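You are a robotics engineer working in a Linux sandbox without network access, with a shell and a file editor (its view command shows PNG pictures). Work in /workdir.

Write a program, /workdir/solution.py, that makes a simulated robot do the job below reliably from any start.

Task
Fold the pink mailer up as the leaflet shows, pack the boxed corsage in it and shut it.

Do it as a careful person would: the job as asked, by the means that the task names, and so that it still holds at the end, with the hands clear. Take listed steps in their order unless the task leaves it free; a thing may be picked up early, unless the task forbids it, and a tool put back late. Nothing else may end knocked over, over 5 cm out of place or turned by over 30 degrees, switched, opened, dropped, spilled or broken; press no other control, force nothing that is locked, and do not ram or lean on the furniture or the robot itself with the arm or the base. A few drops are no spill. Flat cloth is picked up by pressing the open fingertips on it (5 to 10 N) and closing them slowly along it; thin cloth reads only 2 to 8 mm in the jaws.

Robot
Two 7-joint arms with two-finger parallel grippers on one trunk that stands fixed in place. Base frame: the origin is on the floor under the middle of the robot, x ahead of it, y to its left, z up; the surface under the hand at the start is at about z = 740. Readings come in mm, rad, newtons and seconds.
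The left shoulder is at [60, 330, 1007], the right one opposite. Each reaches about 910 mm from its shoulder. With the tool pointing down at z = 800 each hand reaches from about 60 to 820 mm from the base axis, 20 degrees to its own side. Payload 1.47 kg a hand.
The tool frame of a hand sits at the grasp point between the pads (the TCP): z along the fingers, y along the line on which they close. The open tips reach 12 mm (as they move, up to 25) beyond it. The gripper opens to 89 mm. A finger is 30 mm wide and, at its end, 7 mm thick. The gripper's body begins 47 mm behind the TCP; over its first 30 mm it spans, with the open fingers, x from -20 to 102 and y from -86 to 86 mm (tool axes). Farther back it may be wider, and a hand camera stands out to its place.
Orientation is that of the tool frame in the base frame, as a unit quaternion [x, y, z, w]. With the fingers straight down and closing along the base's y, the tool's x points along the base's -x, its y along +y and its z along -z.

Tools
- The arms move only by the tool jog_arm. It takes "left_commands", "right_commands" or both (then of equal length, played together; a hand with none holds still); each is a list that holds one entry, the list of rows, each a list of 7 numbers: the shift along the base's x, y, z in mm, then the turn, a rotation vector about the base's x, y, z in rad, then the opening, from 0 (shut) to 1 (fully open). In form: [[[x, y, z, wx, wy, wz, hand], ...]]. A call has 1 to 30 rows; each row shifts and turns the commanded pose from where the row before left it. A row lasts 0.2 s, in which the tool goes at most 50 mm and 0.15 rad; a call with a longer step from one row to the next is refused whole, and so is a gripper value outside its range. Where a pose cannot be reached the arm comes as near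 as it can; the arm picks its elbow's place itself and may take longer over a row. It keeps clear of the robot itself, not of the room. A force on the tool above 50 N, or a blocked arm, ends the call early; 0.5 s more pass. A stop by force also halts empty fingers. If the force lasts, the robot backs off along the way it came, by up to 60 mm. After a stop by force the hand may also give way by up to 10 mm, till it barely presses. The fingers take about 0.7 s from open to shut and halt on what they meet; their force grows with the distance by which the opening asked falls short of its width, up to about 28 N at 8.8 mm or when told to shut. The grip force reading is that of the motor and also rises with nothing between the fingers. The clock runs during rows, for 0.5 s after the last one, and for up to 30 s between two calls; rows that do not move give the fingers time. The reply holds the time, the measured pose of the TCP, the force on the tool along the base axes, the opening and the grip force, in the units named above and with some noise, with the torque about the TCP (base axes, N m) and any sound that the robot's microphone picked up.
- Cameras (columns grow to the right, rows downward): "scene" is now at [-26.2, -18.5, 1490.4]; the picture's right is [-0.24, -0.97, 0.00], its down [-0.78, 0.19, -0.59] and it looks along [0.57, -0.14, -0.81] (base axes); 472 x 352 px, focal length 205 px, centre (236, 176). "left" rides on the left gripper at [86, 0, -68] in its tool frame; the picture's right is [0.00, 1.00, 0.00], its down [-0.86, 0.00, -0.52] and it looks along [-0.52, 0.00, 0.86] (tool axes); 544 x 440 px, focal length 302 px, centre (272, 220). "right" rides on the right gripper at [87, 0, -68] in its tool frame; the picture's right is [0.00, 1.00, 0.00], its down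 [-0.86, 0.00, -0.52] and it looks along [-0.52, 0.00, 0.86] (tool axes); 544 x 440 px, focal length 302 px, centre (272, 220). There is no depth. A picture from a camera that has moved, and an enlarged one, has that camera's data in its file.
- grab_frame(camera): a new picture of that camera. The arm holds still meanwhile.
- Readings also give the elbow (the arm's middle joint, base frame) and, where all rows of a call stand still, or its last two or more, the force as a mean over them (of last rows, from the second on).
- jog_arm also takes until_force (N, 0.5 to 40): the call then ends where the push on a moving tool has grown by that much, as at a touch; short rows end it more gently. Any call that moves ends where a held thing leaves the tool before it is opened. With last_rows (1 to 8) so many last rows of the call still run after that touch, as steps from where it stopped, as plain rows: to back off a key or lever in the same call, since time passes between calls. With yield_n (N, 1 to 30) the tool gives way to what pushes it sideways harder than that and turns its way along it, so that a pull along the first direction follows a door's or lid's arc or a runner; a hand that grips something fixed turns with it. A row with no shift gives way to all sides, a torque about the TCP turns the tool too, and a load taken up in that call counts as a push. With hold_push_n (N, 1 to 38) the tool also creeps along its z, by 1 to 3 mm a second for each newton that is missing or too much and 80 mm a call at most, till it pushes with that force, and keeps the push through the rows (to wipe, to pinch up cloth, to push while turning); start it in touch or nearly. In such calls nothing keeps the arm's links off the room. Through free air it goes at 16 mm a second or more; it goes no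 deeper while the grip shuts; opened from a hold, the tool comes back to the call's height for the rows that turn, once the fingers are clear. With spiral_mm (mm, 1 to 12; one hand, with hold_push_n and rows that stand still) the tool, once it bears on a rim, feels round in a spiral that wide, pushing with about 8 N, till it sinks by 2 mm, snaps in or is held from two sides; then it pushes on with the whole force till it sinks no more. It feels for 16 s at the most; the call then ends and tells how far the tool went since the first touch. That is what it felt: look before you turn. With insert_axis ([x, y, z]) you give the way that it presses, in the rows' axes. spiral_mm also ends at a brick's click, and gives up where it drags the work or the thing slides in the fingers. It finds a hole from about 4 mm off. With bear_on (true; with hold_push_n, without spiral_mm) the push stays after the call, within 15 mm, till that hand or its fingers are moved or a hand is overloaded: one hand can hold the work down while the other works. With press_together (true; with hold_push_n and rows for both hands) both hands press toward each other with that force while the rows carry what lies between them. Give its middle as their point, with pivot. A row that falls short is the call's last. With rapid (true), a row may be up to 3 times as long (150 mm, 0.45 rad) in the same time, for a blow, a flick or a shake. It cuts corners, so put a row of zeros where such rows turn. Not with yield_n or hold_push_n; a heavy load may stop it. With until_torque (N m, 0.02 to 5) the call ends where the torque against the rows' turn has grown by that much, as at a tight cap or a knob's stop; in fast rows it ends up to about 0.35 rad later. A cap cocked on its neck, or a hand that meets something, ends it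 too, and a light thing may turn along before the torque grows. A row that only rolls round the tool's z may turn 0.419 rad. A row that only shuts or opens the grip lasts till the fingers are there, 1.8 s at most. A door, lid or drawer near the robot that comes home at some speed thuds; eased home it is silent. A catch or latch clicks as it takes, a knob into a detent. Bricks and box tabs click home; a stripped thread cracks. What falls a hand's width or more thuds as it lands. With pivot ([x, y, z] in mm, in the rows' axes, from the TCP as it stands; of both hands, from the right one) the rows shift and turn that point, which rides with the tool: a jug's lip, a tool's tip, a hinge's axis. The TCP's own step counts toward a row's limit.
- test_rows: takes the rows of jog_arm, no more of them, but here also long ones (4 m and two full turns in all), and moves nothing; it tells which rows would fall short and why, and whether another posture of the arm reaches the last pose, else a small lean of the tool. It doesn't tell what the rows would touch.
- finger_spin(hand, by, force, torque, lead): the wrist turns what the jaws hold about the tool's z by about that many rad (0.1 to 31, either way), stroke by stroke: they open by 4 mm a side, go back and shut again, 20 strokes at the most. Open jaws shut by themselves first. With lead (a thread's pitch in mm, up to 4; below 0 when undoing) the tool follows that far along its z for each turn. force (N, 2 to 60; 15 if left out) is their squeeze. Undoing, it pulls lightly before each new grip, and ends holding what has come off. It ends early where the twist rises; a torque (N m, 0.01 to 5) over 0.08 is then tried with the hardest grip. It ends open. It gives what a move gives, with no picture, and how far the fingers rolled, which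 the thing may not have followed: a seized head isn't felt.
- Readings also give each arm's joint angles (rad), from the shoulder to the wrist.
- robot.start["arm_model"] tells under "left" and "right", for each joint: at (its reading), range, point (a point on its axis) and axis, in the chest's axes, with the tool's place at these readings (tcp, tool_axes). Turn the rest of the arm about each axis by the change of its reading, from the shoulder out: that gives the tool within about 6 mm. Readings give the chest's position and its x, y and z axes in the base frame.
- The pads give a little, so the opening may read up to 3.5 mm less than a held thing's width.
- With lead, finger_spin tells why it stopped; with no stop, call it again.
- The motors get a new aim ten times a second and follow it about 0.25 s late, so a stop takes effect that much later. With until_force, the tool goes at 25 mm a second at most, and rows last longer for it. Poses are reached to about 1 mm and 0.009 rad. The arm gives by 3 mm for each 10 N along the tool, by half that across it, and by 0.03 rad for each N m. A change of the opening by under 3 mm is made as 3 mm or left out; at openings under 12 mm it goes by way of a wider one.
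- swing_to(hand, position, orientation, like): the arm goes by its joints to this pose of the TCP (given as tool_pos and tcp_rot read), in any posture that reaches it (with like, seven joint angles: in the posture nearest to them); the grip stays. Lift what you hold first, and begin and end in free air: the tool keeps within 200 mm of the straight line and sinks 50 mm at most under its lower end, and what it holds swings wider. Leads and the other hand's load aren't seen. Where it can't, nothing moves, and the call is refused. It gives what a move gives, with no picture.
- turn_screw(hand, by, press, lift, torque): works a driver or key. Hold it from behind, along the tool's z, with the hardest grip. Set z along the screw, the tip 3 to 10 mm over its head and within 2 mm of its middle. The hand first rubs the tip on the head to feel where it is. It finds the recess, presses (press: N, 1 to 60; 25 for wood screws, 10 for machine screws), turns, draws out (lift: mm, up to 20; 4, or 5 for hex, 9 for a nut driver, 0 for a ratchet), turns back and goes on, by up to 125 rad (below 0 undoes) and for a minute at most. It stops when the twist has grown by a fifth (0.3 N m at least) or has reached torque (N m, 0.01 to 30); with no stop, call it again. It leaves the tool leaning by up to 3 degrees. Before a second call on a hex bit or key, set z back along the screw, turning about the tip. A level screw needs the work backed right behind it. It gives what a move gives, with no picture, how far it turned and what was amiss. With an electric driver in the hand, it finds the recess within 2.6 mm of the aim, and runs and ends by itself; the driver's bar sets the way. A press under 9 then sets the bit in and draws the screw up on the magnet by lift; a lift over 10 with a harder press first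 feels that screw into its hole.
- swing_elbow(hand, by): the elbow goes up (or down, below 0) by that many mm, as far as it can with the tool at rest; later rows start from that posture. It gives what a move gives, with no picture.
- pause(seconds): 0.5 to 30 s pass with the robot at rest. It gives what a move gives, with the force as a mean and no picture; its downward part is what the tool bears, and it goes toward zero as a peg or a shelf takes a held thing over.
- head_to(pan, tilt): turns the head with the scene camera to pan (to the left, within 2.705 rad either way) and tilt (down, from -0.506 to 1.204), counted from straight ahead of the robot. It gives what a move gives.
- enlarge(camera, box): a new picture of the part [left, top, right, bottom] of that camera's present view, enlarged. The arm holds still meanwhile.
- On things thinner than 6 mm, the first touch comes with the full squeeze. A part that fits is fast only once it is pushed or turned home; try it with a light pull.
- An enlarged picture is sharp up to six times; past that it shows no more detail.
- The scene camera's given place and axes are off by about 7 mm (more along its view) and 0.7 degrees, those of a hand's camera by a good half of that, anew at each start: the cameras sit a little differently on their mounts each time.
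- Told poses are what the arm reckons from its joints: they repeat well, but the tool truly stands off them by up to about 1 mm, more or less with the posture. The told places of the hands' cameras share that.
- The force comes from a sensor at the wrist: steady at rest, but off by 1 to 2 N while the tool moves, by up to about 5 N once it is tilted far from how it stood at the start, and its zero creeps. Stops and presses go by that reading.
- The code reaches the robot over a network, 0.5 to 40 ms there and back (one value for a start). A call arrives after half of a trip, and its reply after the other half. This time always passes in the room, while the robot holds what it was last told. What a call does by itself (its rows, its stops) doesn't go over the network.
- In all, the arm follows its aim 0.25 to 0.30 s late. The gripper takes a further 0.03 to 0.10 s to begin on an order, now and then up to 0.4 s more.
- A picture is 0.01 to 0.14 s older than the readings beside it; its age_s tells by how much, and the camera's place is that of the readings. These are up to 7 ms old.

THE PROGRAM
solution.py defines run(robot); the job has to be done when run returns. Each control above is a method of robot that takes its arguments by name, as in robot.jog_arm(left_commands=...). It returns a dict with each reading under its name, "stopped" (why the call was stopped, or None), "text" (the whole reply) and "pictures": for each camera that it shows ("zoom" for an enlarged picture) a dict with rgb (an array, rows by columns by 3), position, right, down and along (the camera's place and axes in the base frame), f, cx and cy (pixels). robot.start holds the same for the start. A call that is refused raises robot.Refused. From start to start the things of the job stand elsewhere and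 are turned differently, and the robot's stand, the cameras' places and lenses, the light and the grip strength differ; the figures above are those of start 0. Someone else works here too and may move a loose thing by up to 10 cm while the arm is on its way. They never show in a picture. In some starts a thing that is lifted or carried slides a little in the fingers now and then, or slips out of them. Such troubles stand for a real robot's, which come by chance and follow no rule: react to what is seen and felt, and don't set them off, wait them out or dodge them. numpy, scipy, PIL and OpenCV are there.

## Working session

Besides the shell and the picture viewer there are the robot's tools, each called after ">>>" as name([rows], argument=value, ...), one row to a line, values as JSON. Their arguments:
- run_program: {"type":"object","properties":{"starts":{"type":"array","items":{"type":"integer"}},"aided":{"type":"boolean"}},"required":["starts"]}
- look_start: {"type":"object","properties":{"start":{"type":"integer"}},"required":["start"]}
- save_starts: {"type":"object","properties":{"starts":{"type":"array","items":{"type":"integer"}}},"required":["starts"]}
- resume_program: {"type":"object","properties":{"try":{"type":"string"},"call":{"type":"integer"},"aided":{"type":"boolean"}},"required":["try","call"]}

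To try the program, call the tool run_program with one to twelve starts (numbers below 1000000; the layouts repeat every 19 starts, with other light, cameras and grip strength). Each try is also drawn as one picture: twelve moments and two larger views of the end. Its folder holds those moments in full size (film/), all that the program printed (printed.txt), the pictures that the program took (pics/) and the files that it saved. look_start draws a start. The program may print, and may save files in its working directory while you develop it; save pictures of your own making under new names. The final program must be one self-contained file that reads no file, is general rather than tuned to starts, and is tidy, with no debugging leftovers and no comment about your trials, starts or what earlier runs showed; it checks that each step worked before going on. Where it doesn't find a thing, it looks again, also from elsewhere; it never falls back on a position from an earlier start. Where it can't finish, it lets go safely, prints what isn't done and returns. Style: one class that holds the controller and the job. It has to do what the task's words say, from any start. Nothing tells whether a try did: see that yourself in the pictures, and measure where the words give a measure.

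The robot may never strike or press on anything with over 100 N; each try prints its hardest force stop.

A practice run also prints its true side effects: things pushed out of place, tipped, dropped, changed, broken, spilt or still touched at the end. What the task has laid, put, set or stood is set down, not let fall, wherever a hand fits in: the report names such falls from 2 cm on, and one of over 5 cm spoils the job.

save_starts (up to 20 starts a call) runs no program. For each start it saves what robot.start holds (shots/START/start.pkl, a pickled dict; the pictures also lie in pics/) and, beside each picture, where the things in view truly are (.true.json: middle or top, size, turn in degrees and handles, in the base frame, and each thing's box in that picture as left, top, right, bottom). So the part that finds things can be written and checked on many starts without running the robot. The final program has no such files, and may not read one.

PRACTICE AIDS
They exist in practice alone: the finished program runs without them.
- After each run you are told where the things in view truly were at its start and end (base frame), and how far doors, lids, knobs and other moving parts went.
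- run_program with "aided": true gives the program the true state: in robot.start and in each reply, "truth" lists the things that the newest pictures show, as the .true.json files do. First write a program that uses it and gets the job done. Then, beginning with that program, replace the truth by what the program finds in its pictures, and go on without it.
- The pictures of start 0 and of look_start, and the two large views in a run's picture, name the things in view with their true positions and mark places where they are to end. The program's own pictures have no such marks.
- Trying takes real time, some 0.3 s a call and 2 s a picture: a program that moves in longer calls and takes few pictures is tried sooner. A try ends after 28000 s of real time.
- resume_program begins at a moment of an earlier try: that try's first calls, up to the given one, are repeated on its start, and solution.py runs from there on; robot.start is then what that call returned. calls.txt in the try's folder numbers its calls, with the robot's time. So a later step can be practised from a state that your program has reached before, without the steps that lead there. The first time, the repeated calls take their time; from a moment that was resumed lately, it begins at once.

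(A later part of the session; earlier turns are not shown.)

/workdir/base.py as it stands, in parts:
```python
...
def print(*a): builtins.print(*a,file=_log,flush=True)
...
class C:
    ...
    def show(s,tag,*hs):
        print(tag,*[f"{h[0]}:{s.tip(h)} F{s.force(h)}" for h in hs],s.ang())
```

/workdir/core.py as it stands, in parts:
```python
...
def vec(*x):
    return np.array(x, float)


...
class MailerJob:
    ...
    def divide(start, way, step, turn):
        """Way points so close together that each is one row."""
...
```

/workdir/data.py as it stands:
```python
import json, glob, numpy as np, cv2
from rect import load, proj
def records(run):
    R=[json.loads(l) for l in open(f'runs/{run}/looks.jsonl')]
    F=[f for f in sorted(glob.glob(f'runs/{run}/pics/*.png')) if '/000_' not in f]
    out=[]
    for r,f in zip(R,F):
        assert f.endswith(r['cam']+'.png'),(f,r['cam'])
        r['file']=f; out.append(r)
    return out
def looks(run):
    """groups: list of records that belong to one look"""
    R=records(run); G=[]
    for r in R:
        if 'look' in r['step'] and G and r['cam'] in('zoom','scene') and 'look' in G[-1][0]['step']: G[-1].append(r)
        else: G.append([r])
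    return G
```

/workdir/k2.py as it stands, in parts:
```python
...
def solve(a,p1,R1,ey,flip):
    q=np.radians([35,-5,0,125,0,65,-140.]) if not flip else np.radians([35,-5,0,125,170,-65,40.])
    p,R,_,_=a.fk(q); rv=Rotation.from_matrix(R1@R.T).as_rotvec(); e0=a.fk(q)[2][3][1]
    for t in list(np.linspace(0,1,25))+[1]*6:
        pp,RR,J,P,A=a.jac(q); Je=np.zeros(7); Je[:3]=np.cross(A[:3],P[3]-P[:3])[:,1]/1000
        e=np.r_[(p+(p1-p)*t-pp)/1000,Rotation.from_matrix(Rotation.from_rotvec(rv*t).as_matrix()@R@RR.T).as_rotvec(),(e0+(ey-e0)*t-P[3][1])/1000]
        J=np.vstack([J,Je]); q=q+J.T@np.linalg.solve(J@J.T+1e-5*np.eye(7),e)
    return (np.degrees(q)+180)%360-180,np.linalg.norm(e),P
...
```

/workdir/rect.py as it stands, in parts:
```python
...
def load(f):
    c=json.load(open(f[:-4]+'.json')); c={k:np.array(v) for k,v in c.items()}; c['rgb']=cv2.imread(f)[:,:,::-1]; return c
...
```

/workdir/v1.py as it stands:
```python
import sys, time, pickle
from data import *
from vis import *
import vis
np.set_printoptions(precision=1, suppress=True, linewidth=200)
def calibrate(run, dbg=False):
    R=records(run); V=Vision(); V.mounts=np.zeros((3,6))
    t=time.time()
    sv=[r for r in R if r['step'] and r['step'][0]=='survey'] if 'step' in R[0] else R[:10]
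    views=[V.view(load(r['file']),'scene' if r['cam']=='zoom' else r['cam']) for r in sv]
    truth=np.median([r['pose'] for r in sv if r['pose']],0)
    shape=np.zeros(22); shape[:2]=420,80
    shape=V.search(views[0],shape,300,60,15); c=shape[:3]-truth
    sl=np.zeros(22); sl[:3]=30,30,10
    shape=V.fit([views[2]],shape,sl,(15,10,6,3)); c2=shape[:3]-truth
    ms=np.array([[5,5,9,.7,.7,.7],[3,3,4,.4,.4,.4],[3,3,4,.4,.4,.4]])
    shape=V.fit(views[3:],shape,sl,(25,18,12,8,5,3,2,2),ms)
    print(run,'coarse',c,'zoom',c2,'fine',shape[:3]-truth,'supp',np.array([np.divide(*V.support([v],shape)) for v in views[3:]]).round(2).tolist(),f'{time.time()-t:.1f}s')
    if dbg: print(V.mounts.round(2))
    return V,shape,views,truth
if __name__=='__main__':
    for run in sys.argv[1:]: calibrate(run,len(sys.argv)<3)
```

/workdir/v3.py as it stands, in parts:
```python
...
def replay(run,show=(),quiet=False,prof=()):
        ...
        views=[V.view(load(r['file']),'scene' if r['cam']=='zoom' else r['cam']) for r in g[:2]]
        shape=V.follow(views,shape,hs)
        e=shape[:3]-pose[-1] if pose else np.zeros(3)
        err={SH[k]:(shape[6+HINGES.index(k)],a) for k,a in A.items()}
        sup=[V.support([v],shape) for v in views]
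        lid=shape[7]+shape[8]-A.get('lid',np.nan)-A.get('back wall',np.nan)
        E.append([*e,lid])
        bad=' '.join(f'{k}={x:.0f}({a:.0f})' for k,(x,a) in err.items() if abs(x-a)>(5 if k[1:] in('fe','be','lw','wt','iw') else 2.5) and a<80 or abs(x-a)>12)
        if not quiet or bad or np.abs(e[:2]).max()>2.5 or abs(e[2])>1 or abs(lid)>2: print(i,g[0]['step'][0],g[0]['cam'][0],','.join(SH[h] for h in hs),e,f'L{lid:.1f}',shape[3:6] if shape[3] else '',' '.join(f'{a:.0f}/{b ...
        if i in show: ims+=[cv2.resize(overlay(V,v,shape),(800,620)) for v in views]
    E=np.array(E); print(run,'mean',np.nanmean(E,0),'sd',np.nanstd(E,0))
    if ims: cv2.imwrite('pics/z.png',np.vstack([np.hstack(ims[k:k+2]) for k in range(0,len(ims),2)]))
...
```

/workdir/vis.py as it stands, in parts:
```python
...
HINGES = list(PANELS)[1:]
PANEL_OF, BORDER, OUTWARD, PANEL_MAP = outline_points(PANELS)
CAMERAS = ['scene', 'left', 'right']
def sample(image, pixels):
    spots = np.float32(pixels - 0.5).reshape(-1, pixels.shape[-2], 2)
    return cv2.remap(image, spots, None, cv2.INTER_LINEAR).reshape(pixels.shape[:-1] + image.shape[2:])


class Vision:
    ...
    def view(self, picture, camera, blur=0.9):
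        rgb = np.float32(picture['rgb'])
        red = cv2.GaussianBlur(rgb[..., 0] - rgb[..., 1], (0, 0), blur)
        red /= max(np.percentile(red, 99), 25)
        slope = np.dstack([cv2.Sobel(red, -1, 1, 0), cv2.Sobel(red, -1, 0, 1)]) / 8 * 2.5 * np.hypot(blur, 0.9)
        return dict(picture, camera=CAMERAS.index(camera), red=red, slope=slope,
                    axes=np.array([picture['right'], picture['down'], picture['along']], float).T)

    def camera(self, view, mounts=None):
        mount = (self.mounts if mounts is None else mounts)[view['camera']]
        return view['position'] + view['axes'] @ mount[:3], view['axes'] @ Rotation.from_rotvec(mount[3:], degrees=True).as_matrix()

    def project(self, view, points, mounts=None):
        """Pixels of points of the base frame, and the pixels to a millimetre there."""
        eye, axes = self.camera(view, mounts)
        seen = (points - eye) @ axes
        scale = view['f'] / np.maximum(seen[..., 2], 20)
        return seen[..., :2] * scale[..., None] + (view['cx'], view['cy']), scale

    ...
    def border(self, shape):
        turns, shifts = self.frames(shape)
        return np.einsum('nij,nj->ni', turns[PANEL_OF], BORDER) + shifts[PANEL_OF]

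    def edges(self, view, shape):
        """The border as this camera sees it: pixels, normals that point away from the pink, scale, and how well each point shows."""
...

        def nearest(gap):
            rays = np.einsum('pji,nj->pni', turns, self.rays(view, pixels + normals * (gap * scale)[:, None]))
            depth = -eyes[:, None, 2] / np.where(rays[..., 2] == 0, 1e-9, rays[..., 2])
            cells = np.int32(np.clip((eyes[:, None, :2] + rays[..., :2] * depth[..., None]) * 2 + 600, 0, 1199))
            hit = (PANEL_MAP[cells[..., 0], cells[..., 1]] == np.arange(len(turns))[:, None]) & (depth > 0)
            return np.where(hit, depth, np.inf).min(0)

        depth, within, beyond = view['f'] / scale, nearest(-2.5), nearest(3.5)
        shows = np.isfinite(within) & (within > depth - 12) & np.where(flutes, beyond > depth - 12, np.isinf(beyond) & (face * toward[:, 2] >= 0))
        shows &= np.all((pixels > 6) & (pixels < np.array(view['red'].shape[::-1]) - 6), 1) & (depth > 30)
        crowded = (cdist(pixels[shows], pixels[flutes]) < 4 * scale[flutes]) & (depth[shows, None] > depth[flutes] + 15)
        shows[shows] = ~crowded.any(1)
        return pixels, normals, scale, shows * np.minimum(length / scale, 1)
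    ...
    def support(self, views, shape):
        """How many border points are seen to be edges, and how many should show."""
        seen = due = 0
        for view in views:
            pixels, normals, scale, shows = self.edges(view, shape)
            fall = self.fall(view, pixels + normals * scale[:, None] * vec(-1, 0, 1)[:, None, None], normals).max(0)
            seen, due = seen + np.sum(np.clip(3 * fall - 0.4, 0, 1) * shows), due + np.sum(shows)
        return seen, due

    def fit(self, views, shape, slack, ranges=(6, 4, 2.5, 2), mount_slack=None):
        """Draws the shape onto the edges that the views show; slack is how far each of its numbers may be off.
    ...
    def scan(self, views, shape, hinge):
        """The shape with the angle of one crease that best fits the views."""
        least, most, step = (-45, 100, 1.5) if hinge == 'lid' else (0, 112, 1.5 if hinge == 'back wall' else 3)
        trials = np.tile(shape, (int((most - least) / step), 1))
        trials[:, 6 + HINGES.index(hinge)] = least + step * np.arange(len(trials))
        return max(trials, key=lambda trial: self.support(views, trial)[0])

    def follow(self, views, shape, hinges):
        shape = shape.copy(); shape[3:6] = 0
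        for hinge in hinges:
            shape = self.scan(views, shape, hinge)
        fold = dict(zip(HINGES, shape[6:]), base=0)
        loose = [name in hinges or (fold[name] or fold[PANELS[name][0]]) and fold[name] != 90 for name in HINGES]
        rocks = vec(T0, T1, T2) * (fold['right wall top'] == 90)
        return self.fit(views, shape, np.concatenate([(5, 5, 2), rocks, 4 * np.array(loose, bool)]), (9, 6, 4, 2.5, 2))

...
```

View /workdir/pics/z.png

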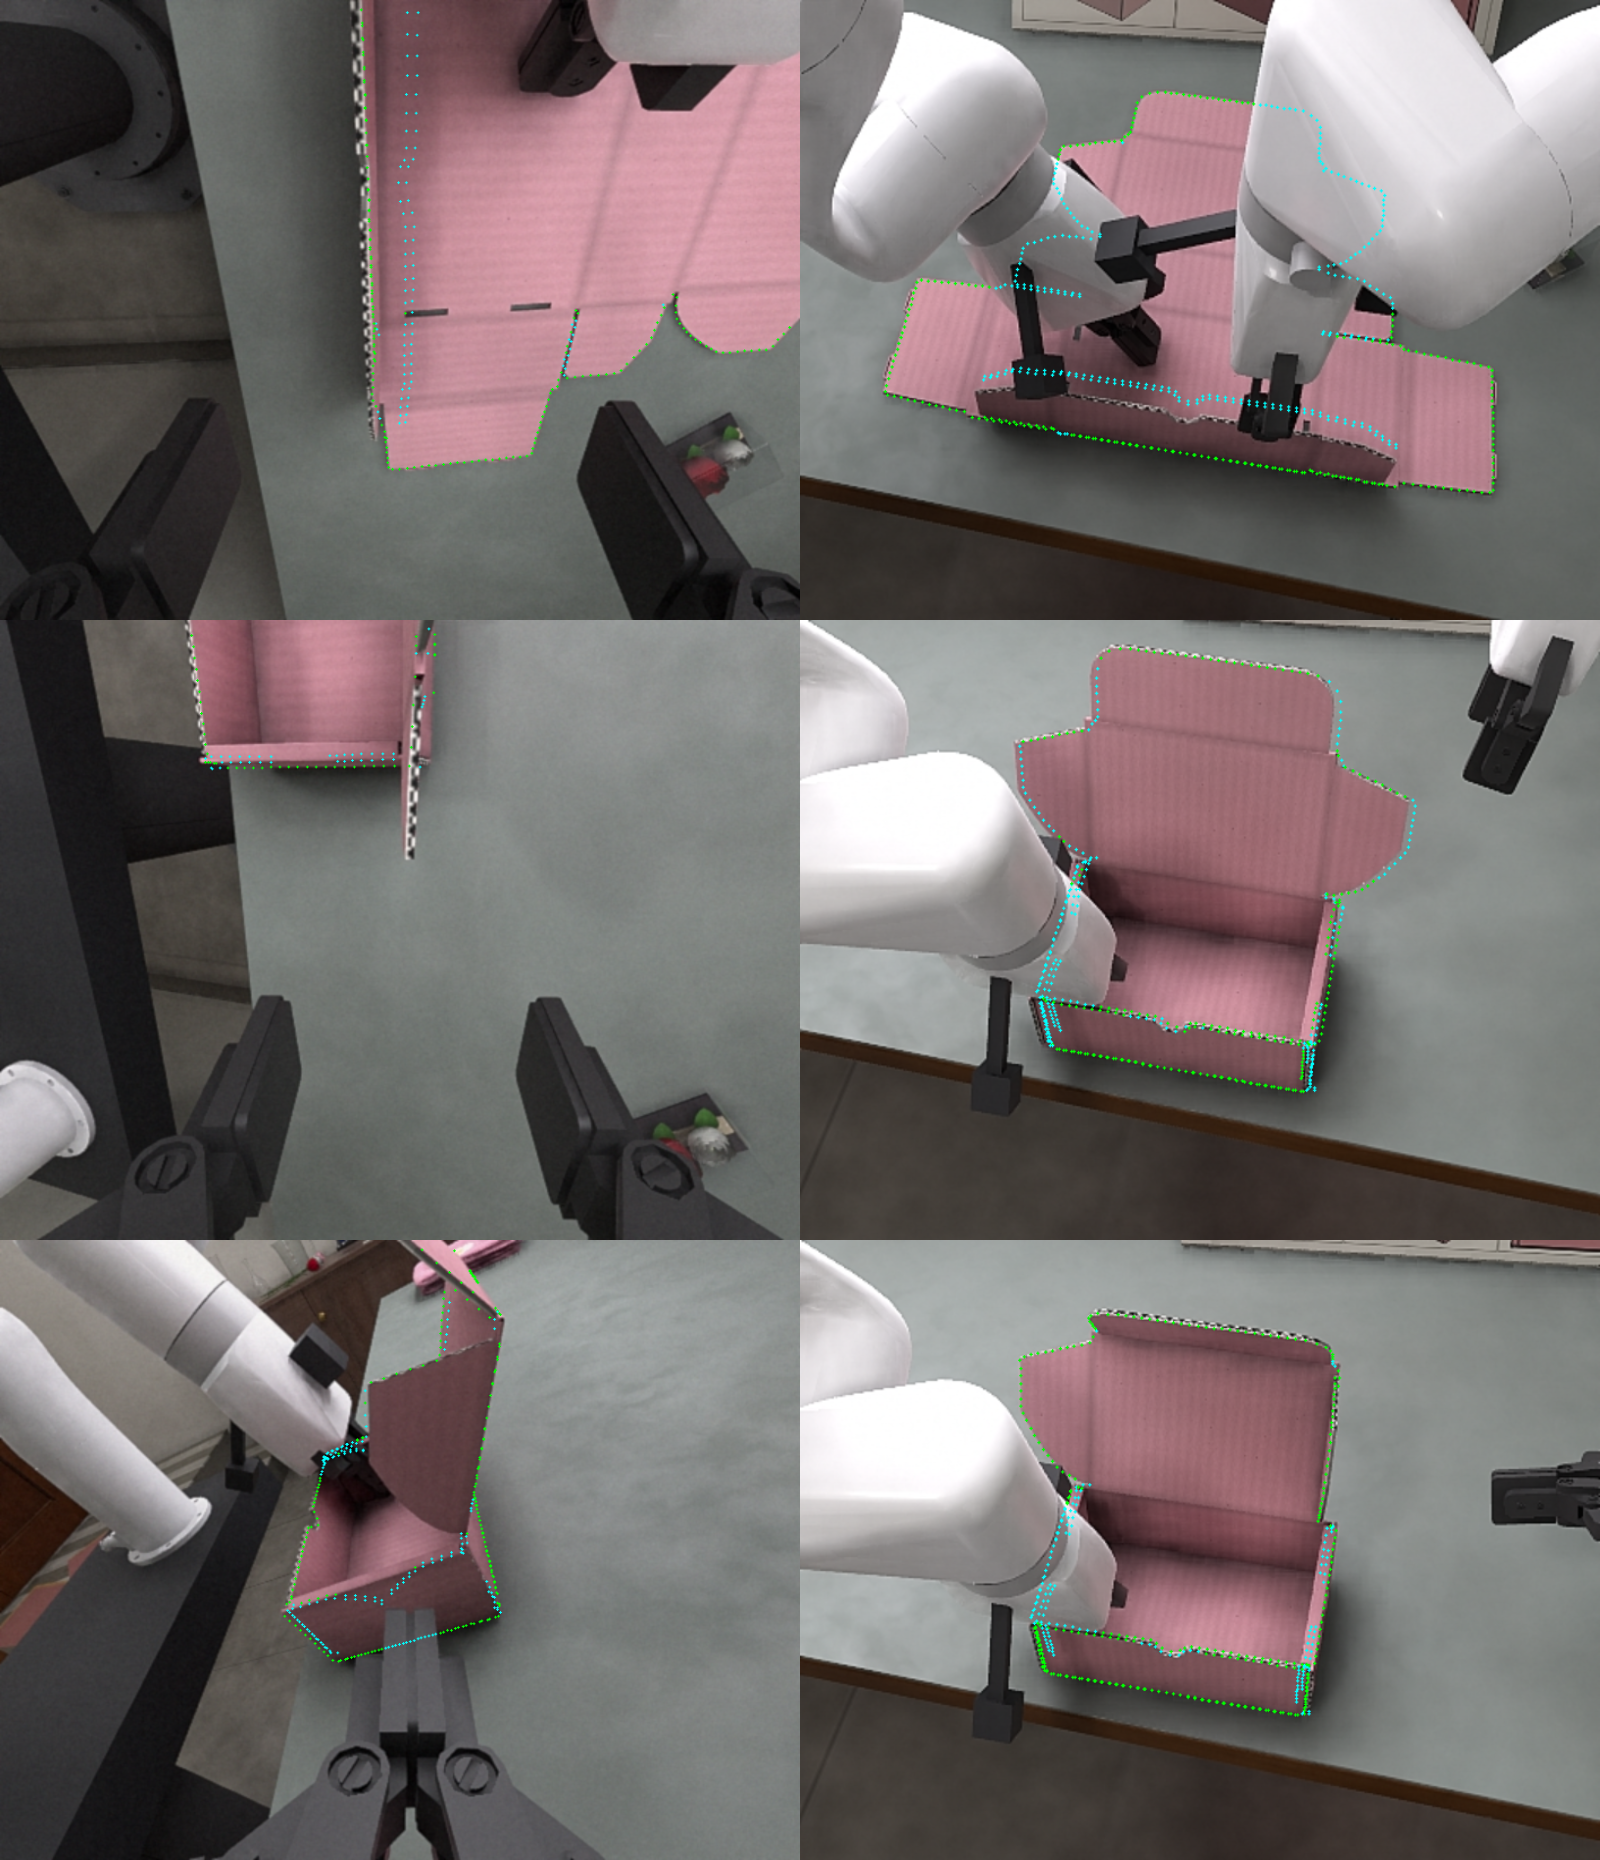

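```bash
cd /workdir && python3 - <<'E'
s=open('vis.py').read()
s=s.replace("""            return np.where(hit, depth, np.inf).min(0)

        depth, within, beyond = view['f'] / scale, nearest(-2.5), nearest(3.5)
        shows = np.isfinite(within) & (within > depth - 12) & np.where(flutes, beyond > depth - 12, np.isinf(beyond) & (face * toward[:, 2] >= 0))
""","""            return np.where(hit, depth, np.inf)

        depth, within, beyond = view['f'] / scale, depths(-2.5), depths(3.5).min(0)
        own, within = within[PANEL_OF, np.arange(len(depth))], within.min(0)
        shows = np.isfinite(within) & (within > np.where(np.isinf(own), depth, own) - 1)
        shows &= np.where(flutes, beyond > depth - 12, np.isinf(beyond) & (face * toward[:, 2] >= 0))
""").replace("def nearest(gap)","def depths(gap)")
s=s.replace('''        """How many border points are seen to be edges, and how many should show."""
        seen = due = 0
''','''        """How many border points are seen to be edges, how many lie in plain pink instead, and how many should show."""
        counts = np.zeros(3)
''')
s=s.replace("""            seen, due = seen + np.sum(np.clip(3 * fall - 0.4, 0, 1) * shows), due + np.sum(shows)
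        return seen, due
""","""            seen = np.clip(3 * fall - 0.4, 0, 1)
            plain = (1 - seen) * (sample(view['red'], pixels + normals * scale[:, None] * vec(0, 1.5, 3)[:, None, None]).min(0) > 0.4)
            counts += seen @ shows, plain @ shows, shows.sum()
        return counts
""")
s=s.replace("self.support(views, trial)[0])","self.support(views, trial) @ (1, -0.7, 0))")
s=s.replace("(-45, 100, 1.5) if hinge == 'lid' else (0, 112, 1.5 if hinge == 'back wall' else 3)","(-45, 100, 1.5) if hinge == 'lid' else (0, 100, 1.5 if hinge == 'back wall' else 2.5)")
open('vis.py','w').write(s)
s=open('v3.py').read()
s=s.replace("f'{a:.0f}/{b:.0f}' for a,b in sup","f'{a:.0f}-{c:.0f}/{b:.0f}' for a,c,b in sup")
open('v3.py','w').write(s)
s=open('v1.py').read()
s=s.replace("np.divide(*V.support([v],shape))","np.divide(*V.support([v],shape)[::2])")
open('v1.py','w').write(s)
E
cat > q.sh <<'E'
(python3 v3.py q 081_start24 081_start10 081_start14 081_start37 > o1.txt 2>&1 &  python3 v3.py q 080_start0 080_start11 080_start17 079_start7 > o2.txt 2>&1; wait); cat o1.txt o2.txt
E
bash q.sh
```

```text
23 back_over r bw [-0.5 -0.1 -0.4] L-0.6  108-0/109 261-4/371 tf=-3(2) 
24 tow r  [-0.  -0.2 -0.6] L0.4  89-2/103 183-1/370 tf=-3(2) 
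25 tow r  [ 0.  -0.2 -0.5] L0.7  89-1/101 208-1/373 tf=-3(2) 
26 hold r  [ 0.1 -0.9 -0.3] Lnan  83-1/87 289-7/372 tf=-2(2) 
61 shut r lid [ 0.3  5.  -0.2] L-1.1 [ 0.  -0.1 -0.3] 31-27/64 121-46/240  
081_start24 mean [-0.2 -0.1 -0.2 -0.2] sd [0.4 0.9 0.2 0.5]
21 back_over r bw [ 1.7  0.1 -0. ] L-1.9  99-0/105 296-6/371 lid=4(7) 
42 tuck r lid,tf [ 1.3 -0.6 -0. ] L1.0 [ 0.1 -0.   0.5] 53-23/88 235-35/311 lid=-13(-16) 
081_start10 mean [ 1.2 -0.1  0.  -0.2] sd [0.3 0.4 0.1 0.5]
21 back_over r bw [ 1.9 -1.  -0.2] L-1.7  109-0/110 282-6/376 lid=4(8) 
24 hold r  [ 2.6 -0.4 -0.1] Lnan  83-2/86 300-5/373  
42 tuck r lid,tf [ 2.8 -1.1  0.1] L1.4 [-0.5  0.   0.3] 50-22/86 229-37/311 lid=-12(-16) 
46 take_wall r  [ 2.6  0.4 -0.1] Lnan [-0.4 -0.1  0.2] 68-3/127 203-32/288  
58 shut r lid [ 2.8 -0.3 -0.2] L-0.4 [ 0.1  0.  -0.3] 149-8/170 210-27/280  
081_start14 mean [ 1.7 -0.6 -0.1 -0.1] sd [0.5 0.5 0.1 0.5]
22 back_over r bw [1.3 0.4 0.2] L-2.0  103-1/113 259-6/371 tf=-2(2) lid=3(8) 
081_start37 mean [ 0.8  0.4  0.2 -0.2] sd [0.5 0.7 0.2 0.6]
19 back_wall r bw [-1.   1.2 -0.1] L-1.7  113-13/127 327-9/392 bw=26(23) lid=8(12) 
23 back_over r bw [-0.8  0.6  0.1] L-3.2  184-0/187 316-5/368 lid=10(14) tf=11(2) 
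24 tow r  [-0.7  1.1  0. ] L-2.5  83-4/104 280-1/370 tf=8(2) 
25 tow r  [-0.8  1.2 -0.1] L-0.6  85-2/103 231-6/369 tf=8(2) 
26 hold r  [-0.2  0.3  0.1] L-1.6  84-2/86 294-11/371 tf=6(2) 
30 straddle l  [-0.2 -2.7 -0.2] Lnan  139-6/169 226-70/386  
38 lid_back l lid [-0.1 -2.7  0.4] L-1.4 [ 0.8 -0.2  0.9] 152-11/194 174-48/343  
40 side_wall l liw [ 2.  -2.7  0.9] L-0.2 [ 0.8 -0.1  0.4] 142-5/170 186-54/358  
43 side_wall l  [ 0.1 -1.4  0.5] L-0.7 [ 0.9 -0.1  0.7] 134-10/165 188-47/353 rlw=6(1) 
080_start0 mean [-0.4  0.2  0.1 -0.8] sd [1.  1.5 0.3 0.9]
21 back_over r bw [-0.5  0.1 -0.1] L-1.3  108-0/111 286-7/371 tf=-2(2) 
22 tow r  [-0.6  0.4 -0.1] L-0.3  68-2/104 203-2/369 tf=-2(2) 
23 tow r  [-0.4  0.5  0.2] L0.2  63-7/103 259-4/371 tf=-2(2) 
080_start11 mean [-0.3  0.3  0.  -0.2] sd [0.4 0.6 0.1 0.4]
22 back_over r bw [-0.2  0.1  0.2] L-1.6  102-0/106 279-38/371 lid=4(8) 
54 pack r  [0.2 1.1 0.1] L-7.0 [-0.5  0.1  0. ] 40-34/133 166-36/288 rwt=90(79) lid=-29(-26) 
55 steady l  [-0.9 -0.4  0.2] L-0.4 [0.  0.1 1.6] 196-15/244 164-37/281 rwt=90(79) 
56 shut r lid [0.  0.1 0.3] L-1.0 [ 0.1 -0.1  0.3] 126-7/168 196-34/278 rwt=90(79) lid=-29(-26) 
57 shut r lid [-0.1  0.6  0.3] L5.8 [0.  0.  0.2] 41-19/62 163-46/239 rwt=90(79) 
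080_start17 mean [-0.5 -0.1  0.3 -0.1] sd [0.4 0.9 0.1 1.7]
21 back_over r bw [-0.  -1.2  0.2] L-1.5  107-0/110 273-6/369 lid=5(7) 
079_start7 mean [-0.1 -1.   0.  -0.3] sd [0.4 0.3 0.1 0.5]
```

```bash
cd /workdir && python3 v3.py 080_start0 30 40 | sed -n '20,32p' && cp pics/z.png pics/a.png && python3 v3.py 080_start17 54 57 | tail -6 && python3 -c "
import cv2,numpy as np
cv2.imwrite('pics/z.png',cv2.resize(np.vstack([cv2.imread('pics/a.png'),cv2.imread('pics/z.png')]),None,fx=.8,fy=.8,interpolation=cv2.INTER_AREA))"
```

```text
29 ears l lbe [ 2.  -2.   0.2] Lnan  175-31/249 209-58/386  0.7s
30 straddle l  [-0.2 -2.7 -0.2] Lnan  139-6/169 226-70/386  0.2s
31 ears r  [-1.2  1.8 -0.1] Lnan  146-3/188 289-7/387  0.2s
32 ears r rfe [-1.3  2.2 -0.1] Lnan  175-5/221 282-11/383  0.7s
33 ears r rbe [-0.9  2.2 -0.1] Lnan  200-9/244 307-9/409  0.7s
34 side_wall r riw [-1.  1.  0.] L-0.8  128-1/156 286-5/409  0.7s
35 side_wall r riw [-0.9  0.9 -0.1] Lnan  81-2/107 271-4/407  0.7s
36 side_wall r row [-1.2  1.4 -0.1] L-1.2  139-3/164 290-5/390  0.7s
37 side_wall r  [-0.9  2.1  0. ] L-1.4  138-2/161 299-5/391  0.2s
38 lid_back l lid [-0.1 -2.7  0.4] L-1.4 [ 0.8 -0.2  0.9] 152-11/194 174-48/343  1.4s
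39 lid_back l lid [-0.1 -1.9  0.4] L-0.6 [ 0.7 -0.2  1.4] 163-17/214 207-40/360  1.5s
40 side_wall l liw [ 2.  -2.7  0.9] L-0.2 [ 0.8 -0.1  0.4] 142-5/170 186-54/358  0.7s
41 side_wall l liw [-0.3 -2.2 -0.1] Lnan [ 0.2 -0.   0.3] 83-1/114 188-49/374  0.7s
49 wing l llw [-1.2  0.1  0.2] L-0.4 [0.5 0.2 0.2] 110-14/155 151-18/284  0.7s
54 pack r  [0.2 1.1 0.1] L-7.0 [-0.5  0.1  0. ] 40-34/133 166-36/288 rwt=90(79) lid=-29(-26) 0.2s
55 steady l  [-0.9 -0.4  0.2] L-0.4 [0.  0.1 1.6] 196-15/244 164-37/281 rwt=90(79) 0.2s
56 shut r lid [0.  0.1 0.3] L-1.0 [ 0.1 -0.1  0.3] 126-7/168 196-34/278 rwt=90(79) lid=-29(-26) 1.4s
57 shut r lid [-0.1  0.6  0.3] L5.8 [0.  0.  0.2] 41-19/62 163-46/239 rwt=90(79) 1.4s
080_start17 mean [-0.5 -0.1  0.3 -0.1] sd [0.4 0.9 0.1 1.7]
```

View /workdir/pics/z.png

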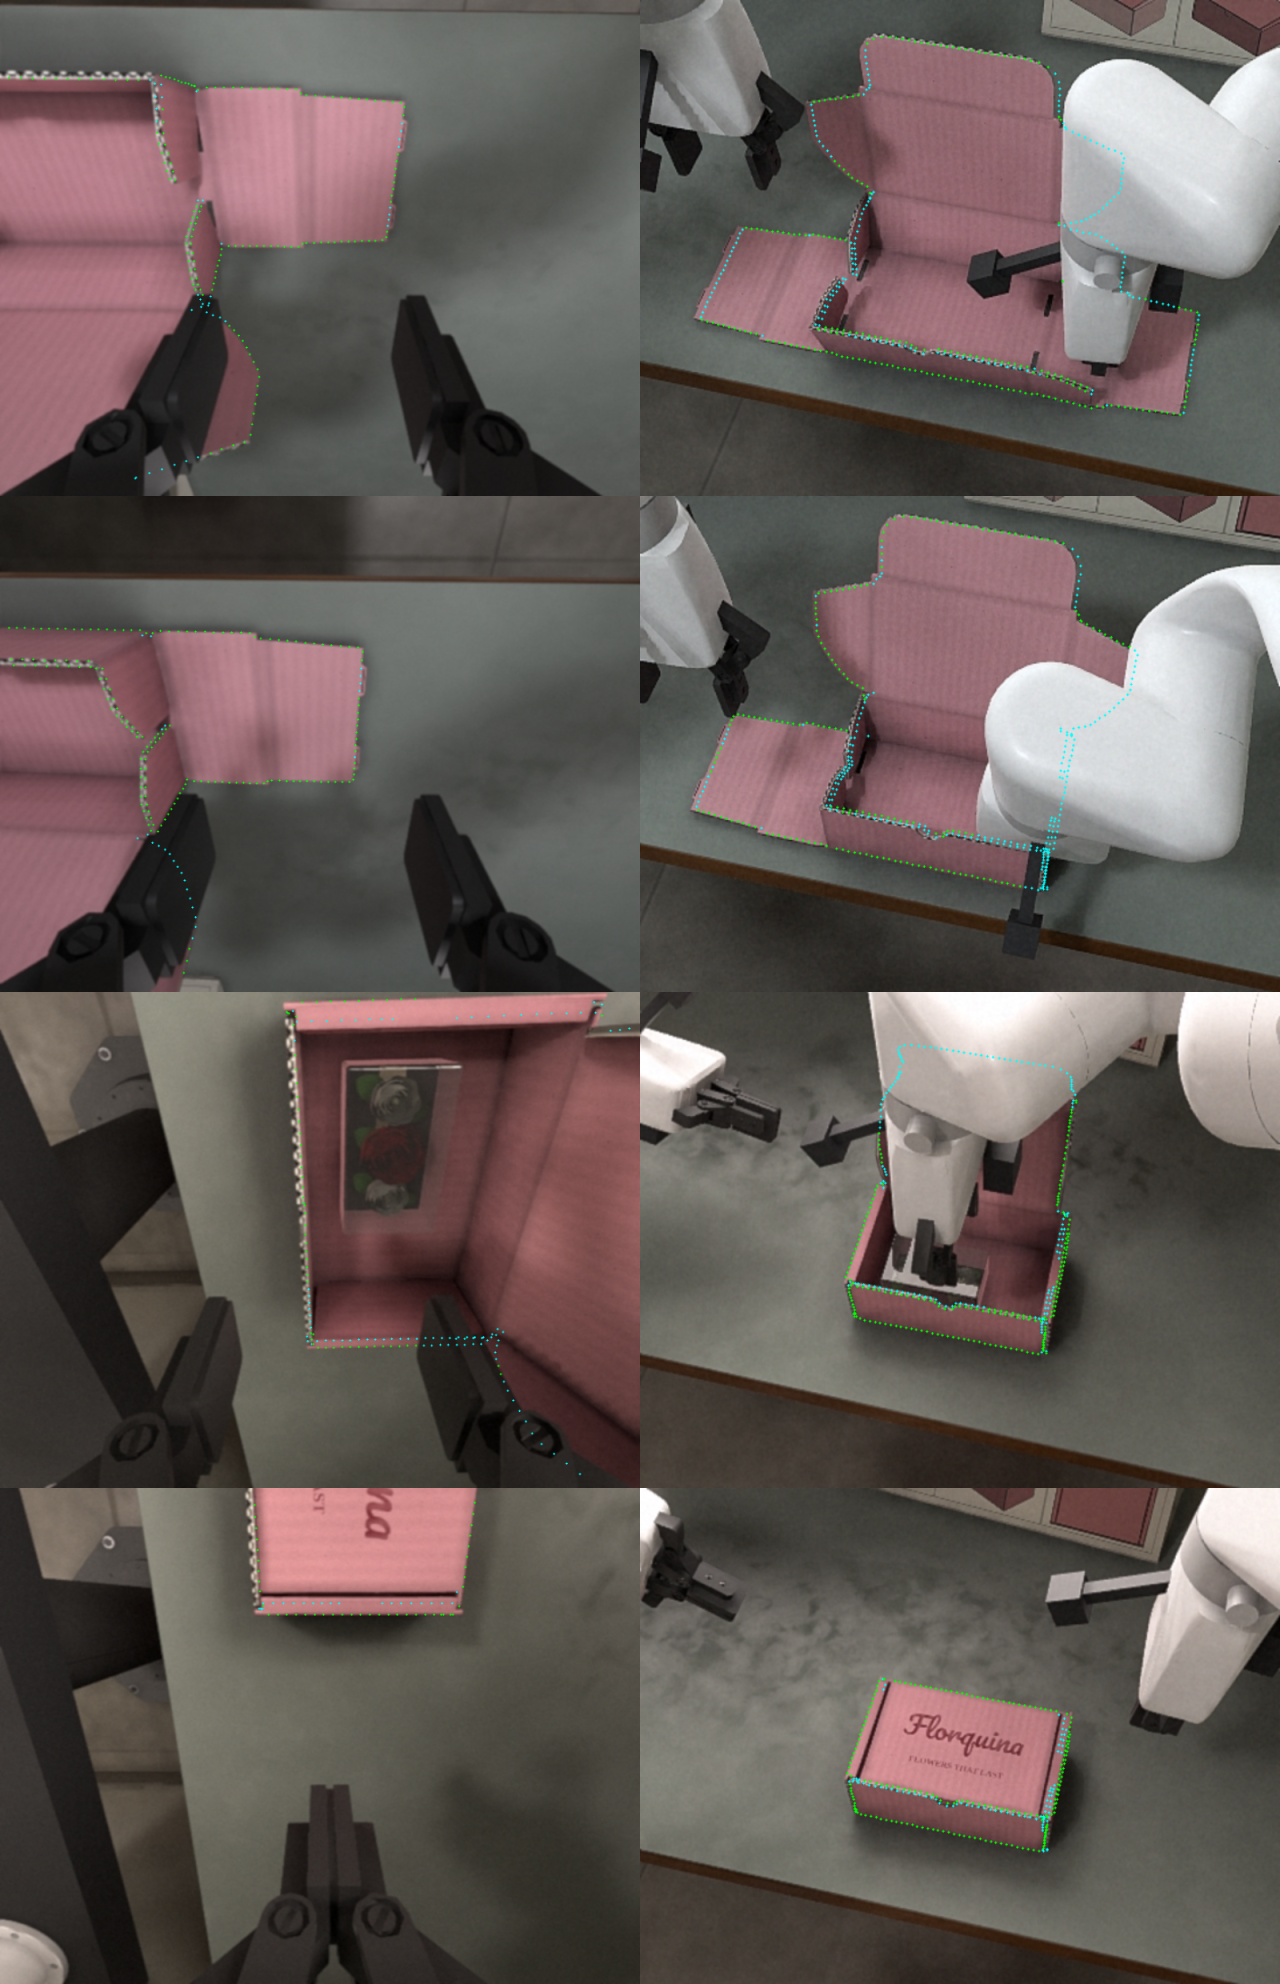

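```bash
cd /workdir && cat > v4.py <<'E'
from v1 import *
np.set_printoptions(precision=2, suppress=True, linewidth=200)
run=sys.argv[1]
V,shape,views,truth=calibrate(run,True)
M0=V.mounts.copy()
# true mounts: all views with the true shape
items=[]
A={}
for i,g in enumerate(looks(run)):
    pose=[r['pose'] for r in g if r['pose']]
    for r in g: A.update(r['angles'])
    if not pose or A.get('right wall top',0)>50: continue
    sh=np.zeros(22); sh[:3]=pose[-1]; sh[6:]=[A.get(h,0) for h in HINGES]
    for r in g[:2]:
        if r['cam']!='scene': items.append((i,r['step'][0],V.view(load(r['file']),'scene' if r['cam']=='zoom' else r['cam']),sh))
ms=np.array([[5,5,9,.7,.7,.7],[3,3,4,.4,.4,.4],[3,3,4,.4,.4,.4]])
for span in (6,4,3,2,2):
    rows=[];mis=[];W=[]
    for i,st,view,sh in items:
        pixels,normals,scale,shows=V.edges(view,sh)
        offsets = np.linspace(-span, span, 33)[:, None] * np.maximum(scale, 0.8) / scale
        fall = V.fall(view, pixels + normals * (offsets * scale)[..., None], normals)
        best = np.argmax(fall * np.hanning(49)[8:-8, None], 0), np.arange(len(scale))
        near = (np.abs(offsets - offsets[best]) * scale < 1.6) * np.maximum(fall - 0.6 * fall[best], 0)
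        worth, shows = shows, (shows > 0) & (near.sum(0) > 0) & (fall.max(0) > 0.17)
        P=V.border(sh); f=lambda m: np.sum(V.project(view,P,m.reshape(3,6))[0]*normals,1)/scale
        m=V.mounts.ravel(); h=f(m)
        rows.append(np.array([(f(m+.1*np.eye(18)[k])-h)*10 for k in range(18)]).T[shows]); mis.append((offsets*near).sum(0)[shows]/near.sum(0)[shows]); W.append(worth[shows])
    J,m_,w=np.vstack(rows),np.concatenate(mis),np.concatenate(W); step=np.zeros(18); st=ms.ravel()**-2.
    for width in span*vec(1,.6,.4):
        pull=J.T*w/(1+((m_-J@step)/width)**2)**2
        step=np.linalg.solve(pull@J+np.diag(st),pull@m_-st*V.mounts.ravel())
    V.mounts=V.mounts+step.reshape(3,6)
print(V.mounts); print('diff');print(M0-V.mounts)
M1=V.mounts.copy()
for i,st,view,sh in items:
    if view['camera']==0 and i>12: continue
    sl=np.zeros(22); sl[:3]=5,5,2
    out=[]
    for M in (M0,M1):
        V.mounts=M.copy(); out.append((V.fit([view],sh,sl,(6,4,2.5,2))-sh)[:3].round(1))
    print(i,st,CAMERAS[view['camera']],*out,view['position'].round(),view['along'].round(1))
E
python3 v4.py 080_start0
```

```text
080_start0 coarse [-6.4  -4.    0.75] zoom [-6.67  4.25  0.38] fine [-1.24  0.15  0.26] supp [0.85, 0.76, 0.95, 0.94, 0.96, 0.85, 0.89] 1.4s
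[[ 1.32 -0.49  8.12  0.18  0.32 -0.05]
 [-0.22  2.65  2.14  0.15  0.85 -0.44]
 [-1.58 -0.45  2.04  0.3  -0.1   0.05]]
[[-0.96  2.61 11.52  0.41  0.54 -0.07]
 [ 3.81  0.82  3.45  0.05  0.28 -0.01]
 [-1.7   0.35  3.47  0.32  0.04  0.27]]
diff
[[ 2.28 -3.09 -3.4  -0.23 -0.22  0.02]
 [-4.03  1.83 -1.32  0.1   0.57 -0.43]
 [ 0.12 -0.8  -1.43 -0.02 -0.13 -0.22]]
2 survey scene [-1.3  0.3  0.3] [-0.3 -0.1  0.2] [ -30.   16. 1486.] [ 0.5  0.1 -0.8]
3 survey left [-0.5 -1.8  0.6] [-3.1 -1.6  0.1] [ 388.   -0. 1047.] [ 0.4  0.3 -0.9]
4 survey left [-2.4 -1.5  0.1] [-3.3 -3.6 -0.2] [ 581.  -12. 1047.] [-0.4  0.4 -0.9]
5 survey left [-1.8 -0.5  0.5] [-4.4 -2.3  0.2] [425. -37. 978.] [ 0.   0.5 -0.9]
6 survey right [-0.7  0.6  0.2] [0.9 1.1 0. ] [ 387.    2. 1049.] [ 0.4 -0.3 -0.9]
7 survey right [-1.2  0.2  0.3] [-0.8 -0.8  0. ] [ 581.   22. 1049.] [-0.4 -0.4 -0.9]
8 survey right [-1.6  0.1  0.3] [-0.3 -0.4  0.1] [425. 105. 979.] [ 0.  -0.5 -0.9]
9 survey scene [-1.3  0.1  0.3] [-0.2 -0.2  0.2] [ -30.   16. 1486.] [ 0.5  0.1 -0.8]
10 drag right [-1.3  1.   0.3] [-0.2 -0.5  0.1] [ 483. -130. 1004.] [-0.3 -0.4 -0.9]
10 drag scene [-1.2  0.4  0.2] [-0.2 -0.1  0.1] [ -30.   16. 1486.] [ 0.5  0.1 -0.8]
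11 drag right [-1.7  0.9  0.2] [ 0.1  0.2 -0. ] [ 533.  -31. 1005.] [-0.  -0.5 -0.9]
11 drag scene [-1.3  0.7  0.1] [-0.4 -0.1  0.1] [ -30.   16. 1486.] [ 0.5  0.1 -0.8]
12 hold left [ 1.2 -1.2  0.6] [-0.7 -0.6  0.2] [389. 179. 953.] [ 0.5 -0.5 -0.7]
12 hold scene [-1.3  0.8  0.2] [-0.4  0.1  0.1] [ -30.   16. 1486.] [ 0.5  0.1 -0.8]
13 front_wall right [-1.6  1.5  0.2] [-0.8  0.6 -0. ] [372.  99. 951.] [ 0.  -0.5 -0.9]
14 front_wall right [-2.1  1.3  0.3] [-1.6  0.9  0. ] [364.  98. 871.] [ 0.  -0.5 -0.9]
15 front_wall right [-1.4  1.   0.2] [-1.1  0.6 -0. ] [365.  99. 871.] [ 0.  -0.5 -0.9]
16 front_wall right [-0.8  1.8  0.3] [-0.3  0.4  0.2] [388.  85. 949.] [ 0.1 -0.5 -0.8]
17 back_wall right [-0.6  1.8 -0.1] [ 0.2  1.1 -0.1] [655.  35. 953.] [-0.1 -0.5 -0.9]
18 back_wall right [-0.1  1.8 -0.4] [ 0.4  0.9 -0.3] [664.  34. 927.] [-0.1 -0.5 -0.9]
19 back_wall right [-0.8  1.6 -0.3] [-0.5  0.8 -0.1] [ 677.   33. 1013.] [-0.1 -0.5 -0.8]
20 back_wall right [ 0.3  0.9 -0.6] [ 0.4 -0.  -0.3] [ 676.   30. 1014.] [-0.1 -0.5 -0.8]
21 hold left [ 1.9 -0.7  0.4] [ 0.1 -0.1  0. ] [368. 288. 948.] [ 0.5 -0.5 -0.7]
22 back_over right [-0.4  0.3 -0. ] [-0.2  0.6  0.1] [ 670.   68. 1010.] [-0.  -0.3 -1. ]
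23 back_over right [-1.3  0.8  0.1] [-0.6  1.   0.1] [ 543.  103. 1081.] [ 0.  -0.4 -0.9]
24 tow right [-0.7  1.9  0.1] [-0.3  0.6 -0. ] [370.  88. 972.] [ 0.1 -0.5 -0.8]
25 tow right [-0.9  1.6 -0.1] [-0.5  0.2 -0.2] [343. 252. 972.] [ 0.1 -0.5 -0.8]
26 hold right [0.2 0.6 0.1] [ 1.2 -0.8 -0.1] [408. 105. 967.] [ 0.  -0.5 -0.9]
27 ears left [ 2.6 -0.7  0.4] [ 0.2  0.3 -0. ] [340. 461. 913.] [ 0.5 -0.6 -0.6]
28 ears left [ 2.7 -1.5  0.4] [ 0.4 -0.4 -0. ] [342. 462. 913.] [ 0.5 -0.6 -0.6]
29 ears left [ 2.4 -1.5  0.4] [ 0.4 -0.5  0.1] [341. 462. 913.] [ 0.5 -0.6 -0.6]
30 straddle left [ 1.7 -3.6  0.5] [-1.  -1.  -0.2] [342. 371. 978.] [ 0.5  0.  -0.9]
31 ears right [-1.5  1.8 -0.1] [ 0.2  2.5 -0.2] [346. -41. 914.] [ 0.5  0.6 -0.6]
32 ears right [-1.6  2.2 -0.1] [-0.   2.8 -0.2] [344. -40. 914.] [ 0.5  0.6 -0.6]
33 ears right [-1.1  2.1 -0. ] [ 0.5  2.8 -0.2] [345. -41. 915.] [ 0.5  0.6 -0.6]
34 side_wall right [-1.1  0.7  0.1] [ 0.5  0.7 -0.1] [320.  15. 960.] [ 0.5  0.  -0.9]
35 side_wall right [-0.8  0.5 -0.1] [ 1.3  0.4 -0.5] [320.   8. 885.] [ 0.5  0.  -0.9]
36 side_wall right [-1.3  1.4  0. ] [ 0.5  1.7 -0.1] [322. -16. 938.] [ 0.7  0.2 -0.7]
37 side_wall right [-0.9  1.8  0.1] [0.9 2.2 0. ] [322. -15. 938.] [ 0.7  0.2 -0.7]
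```

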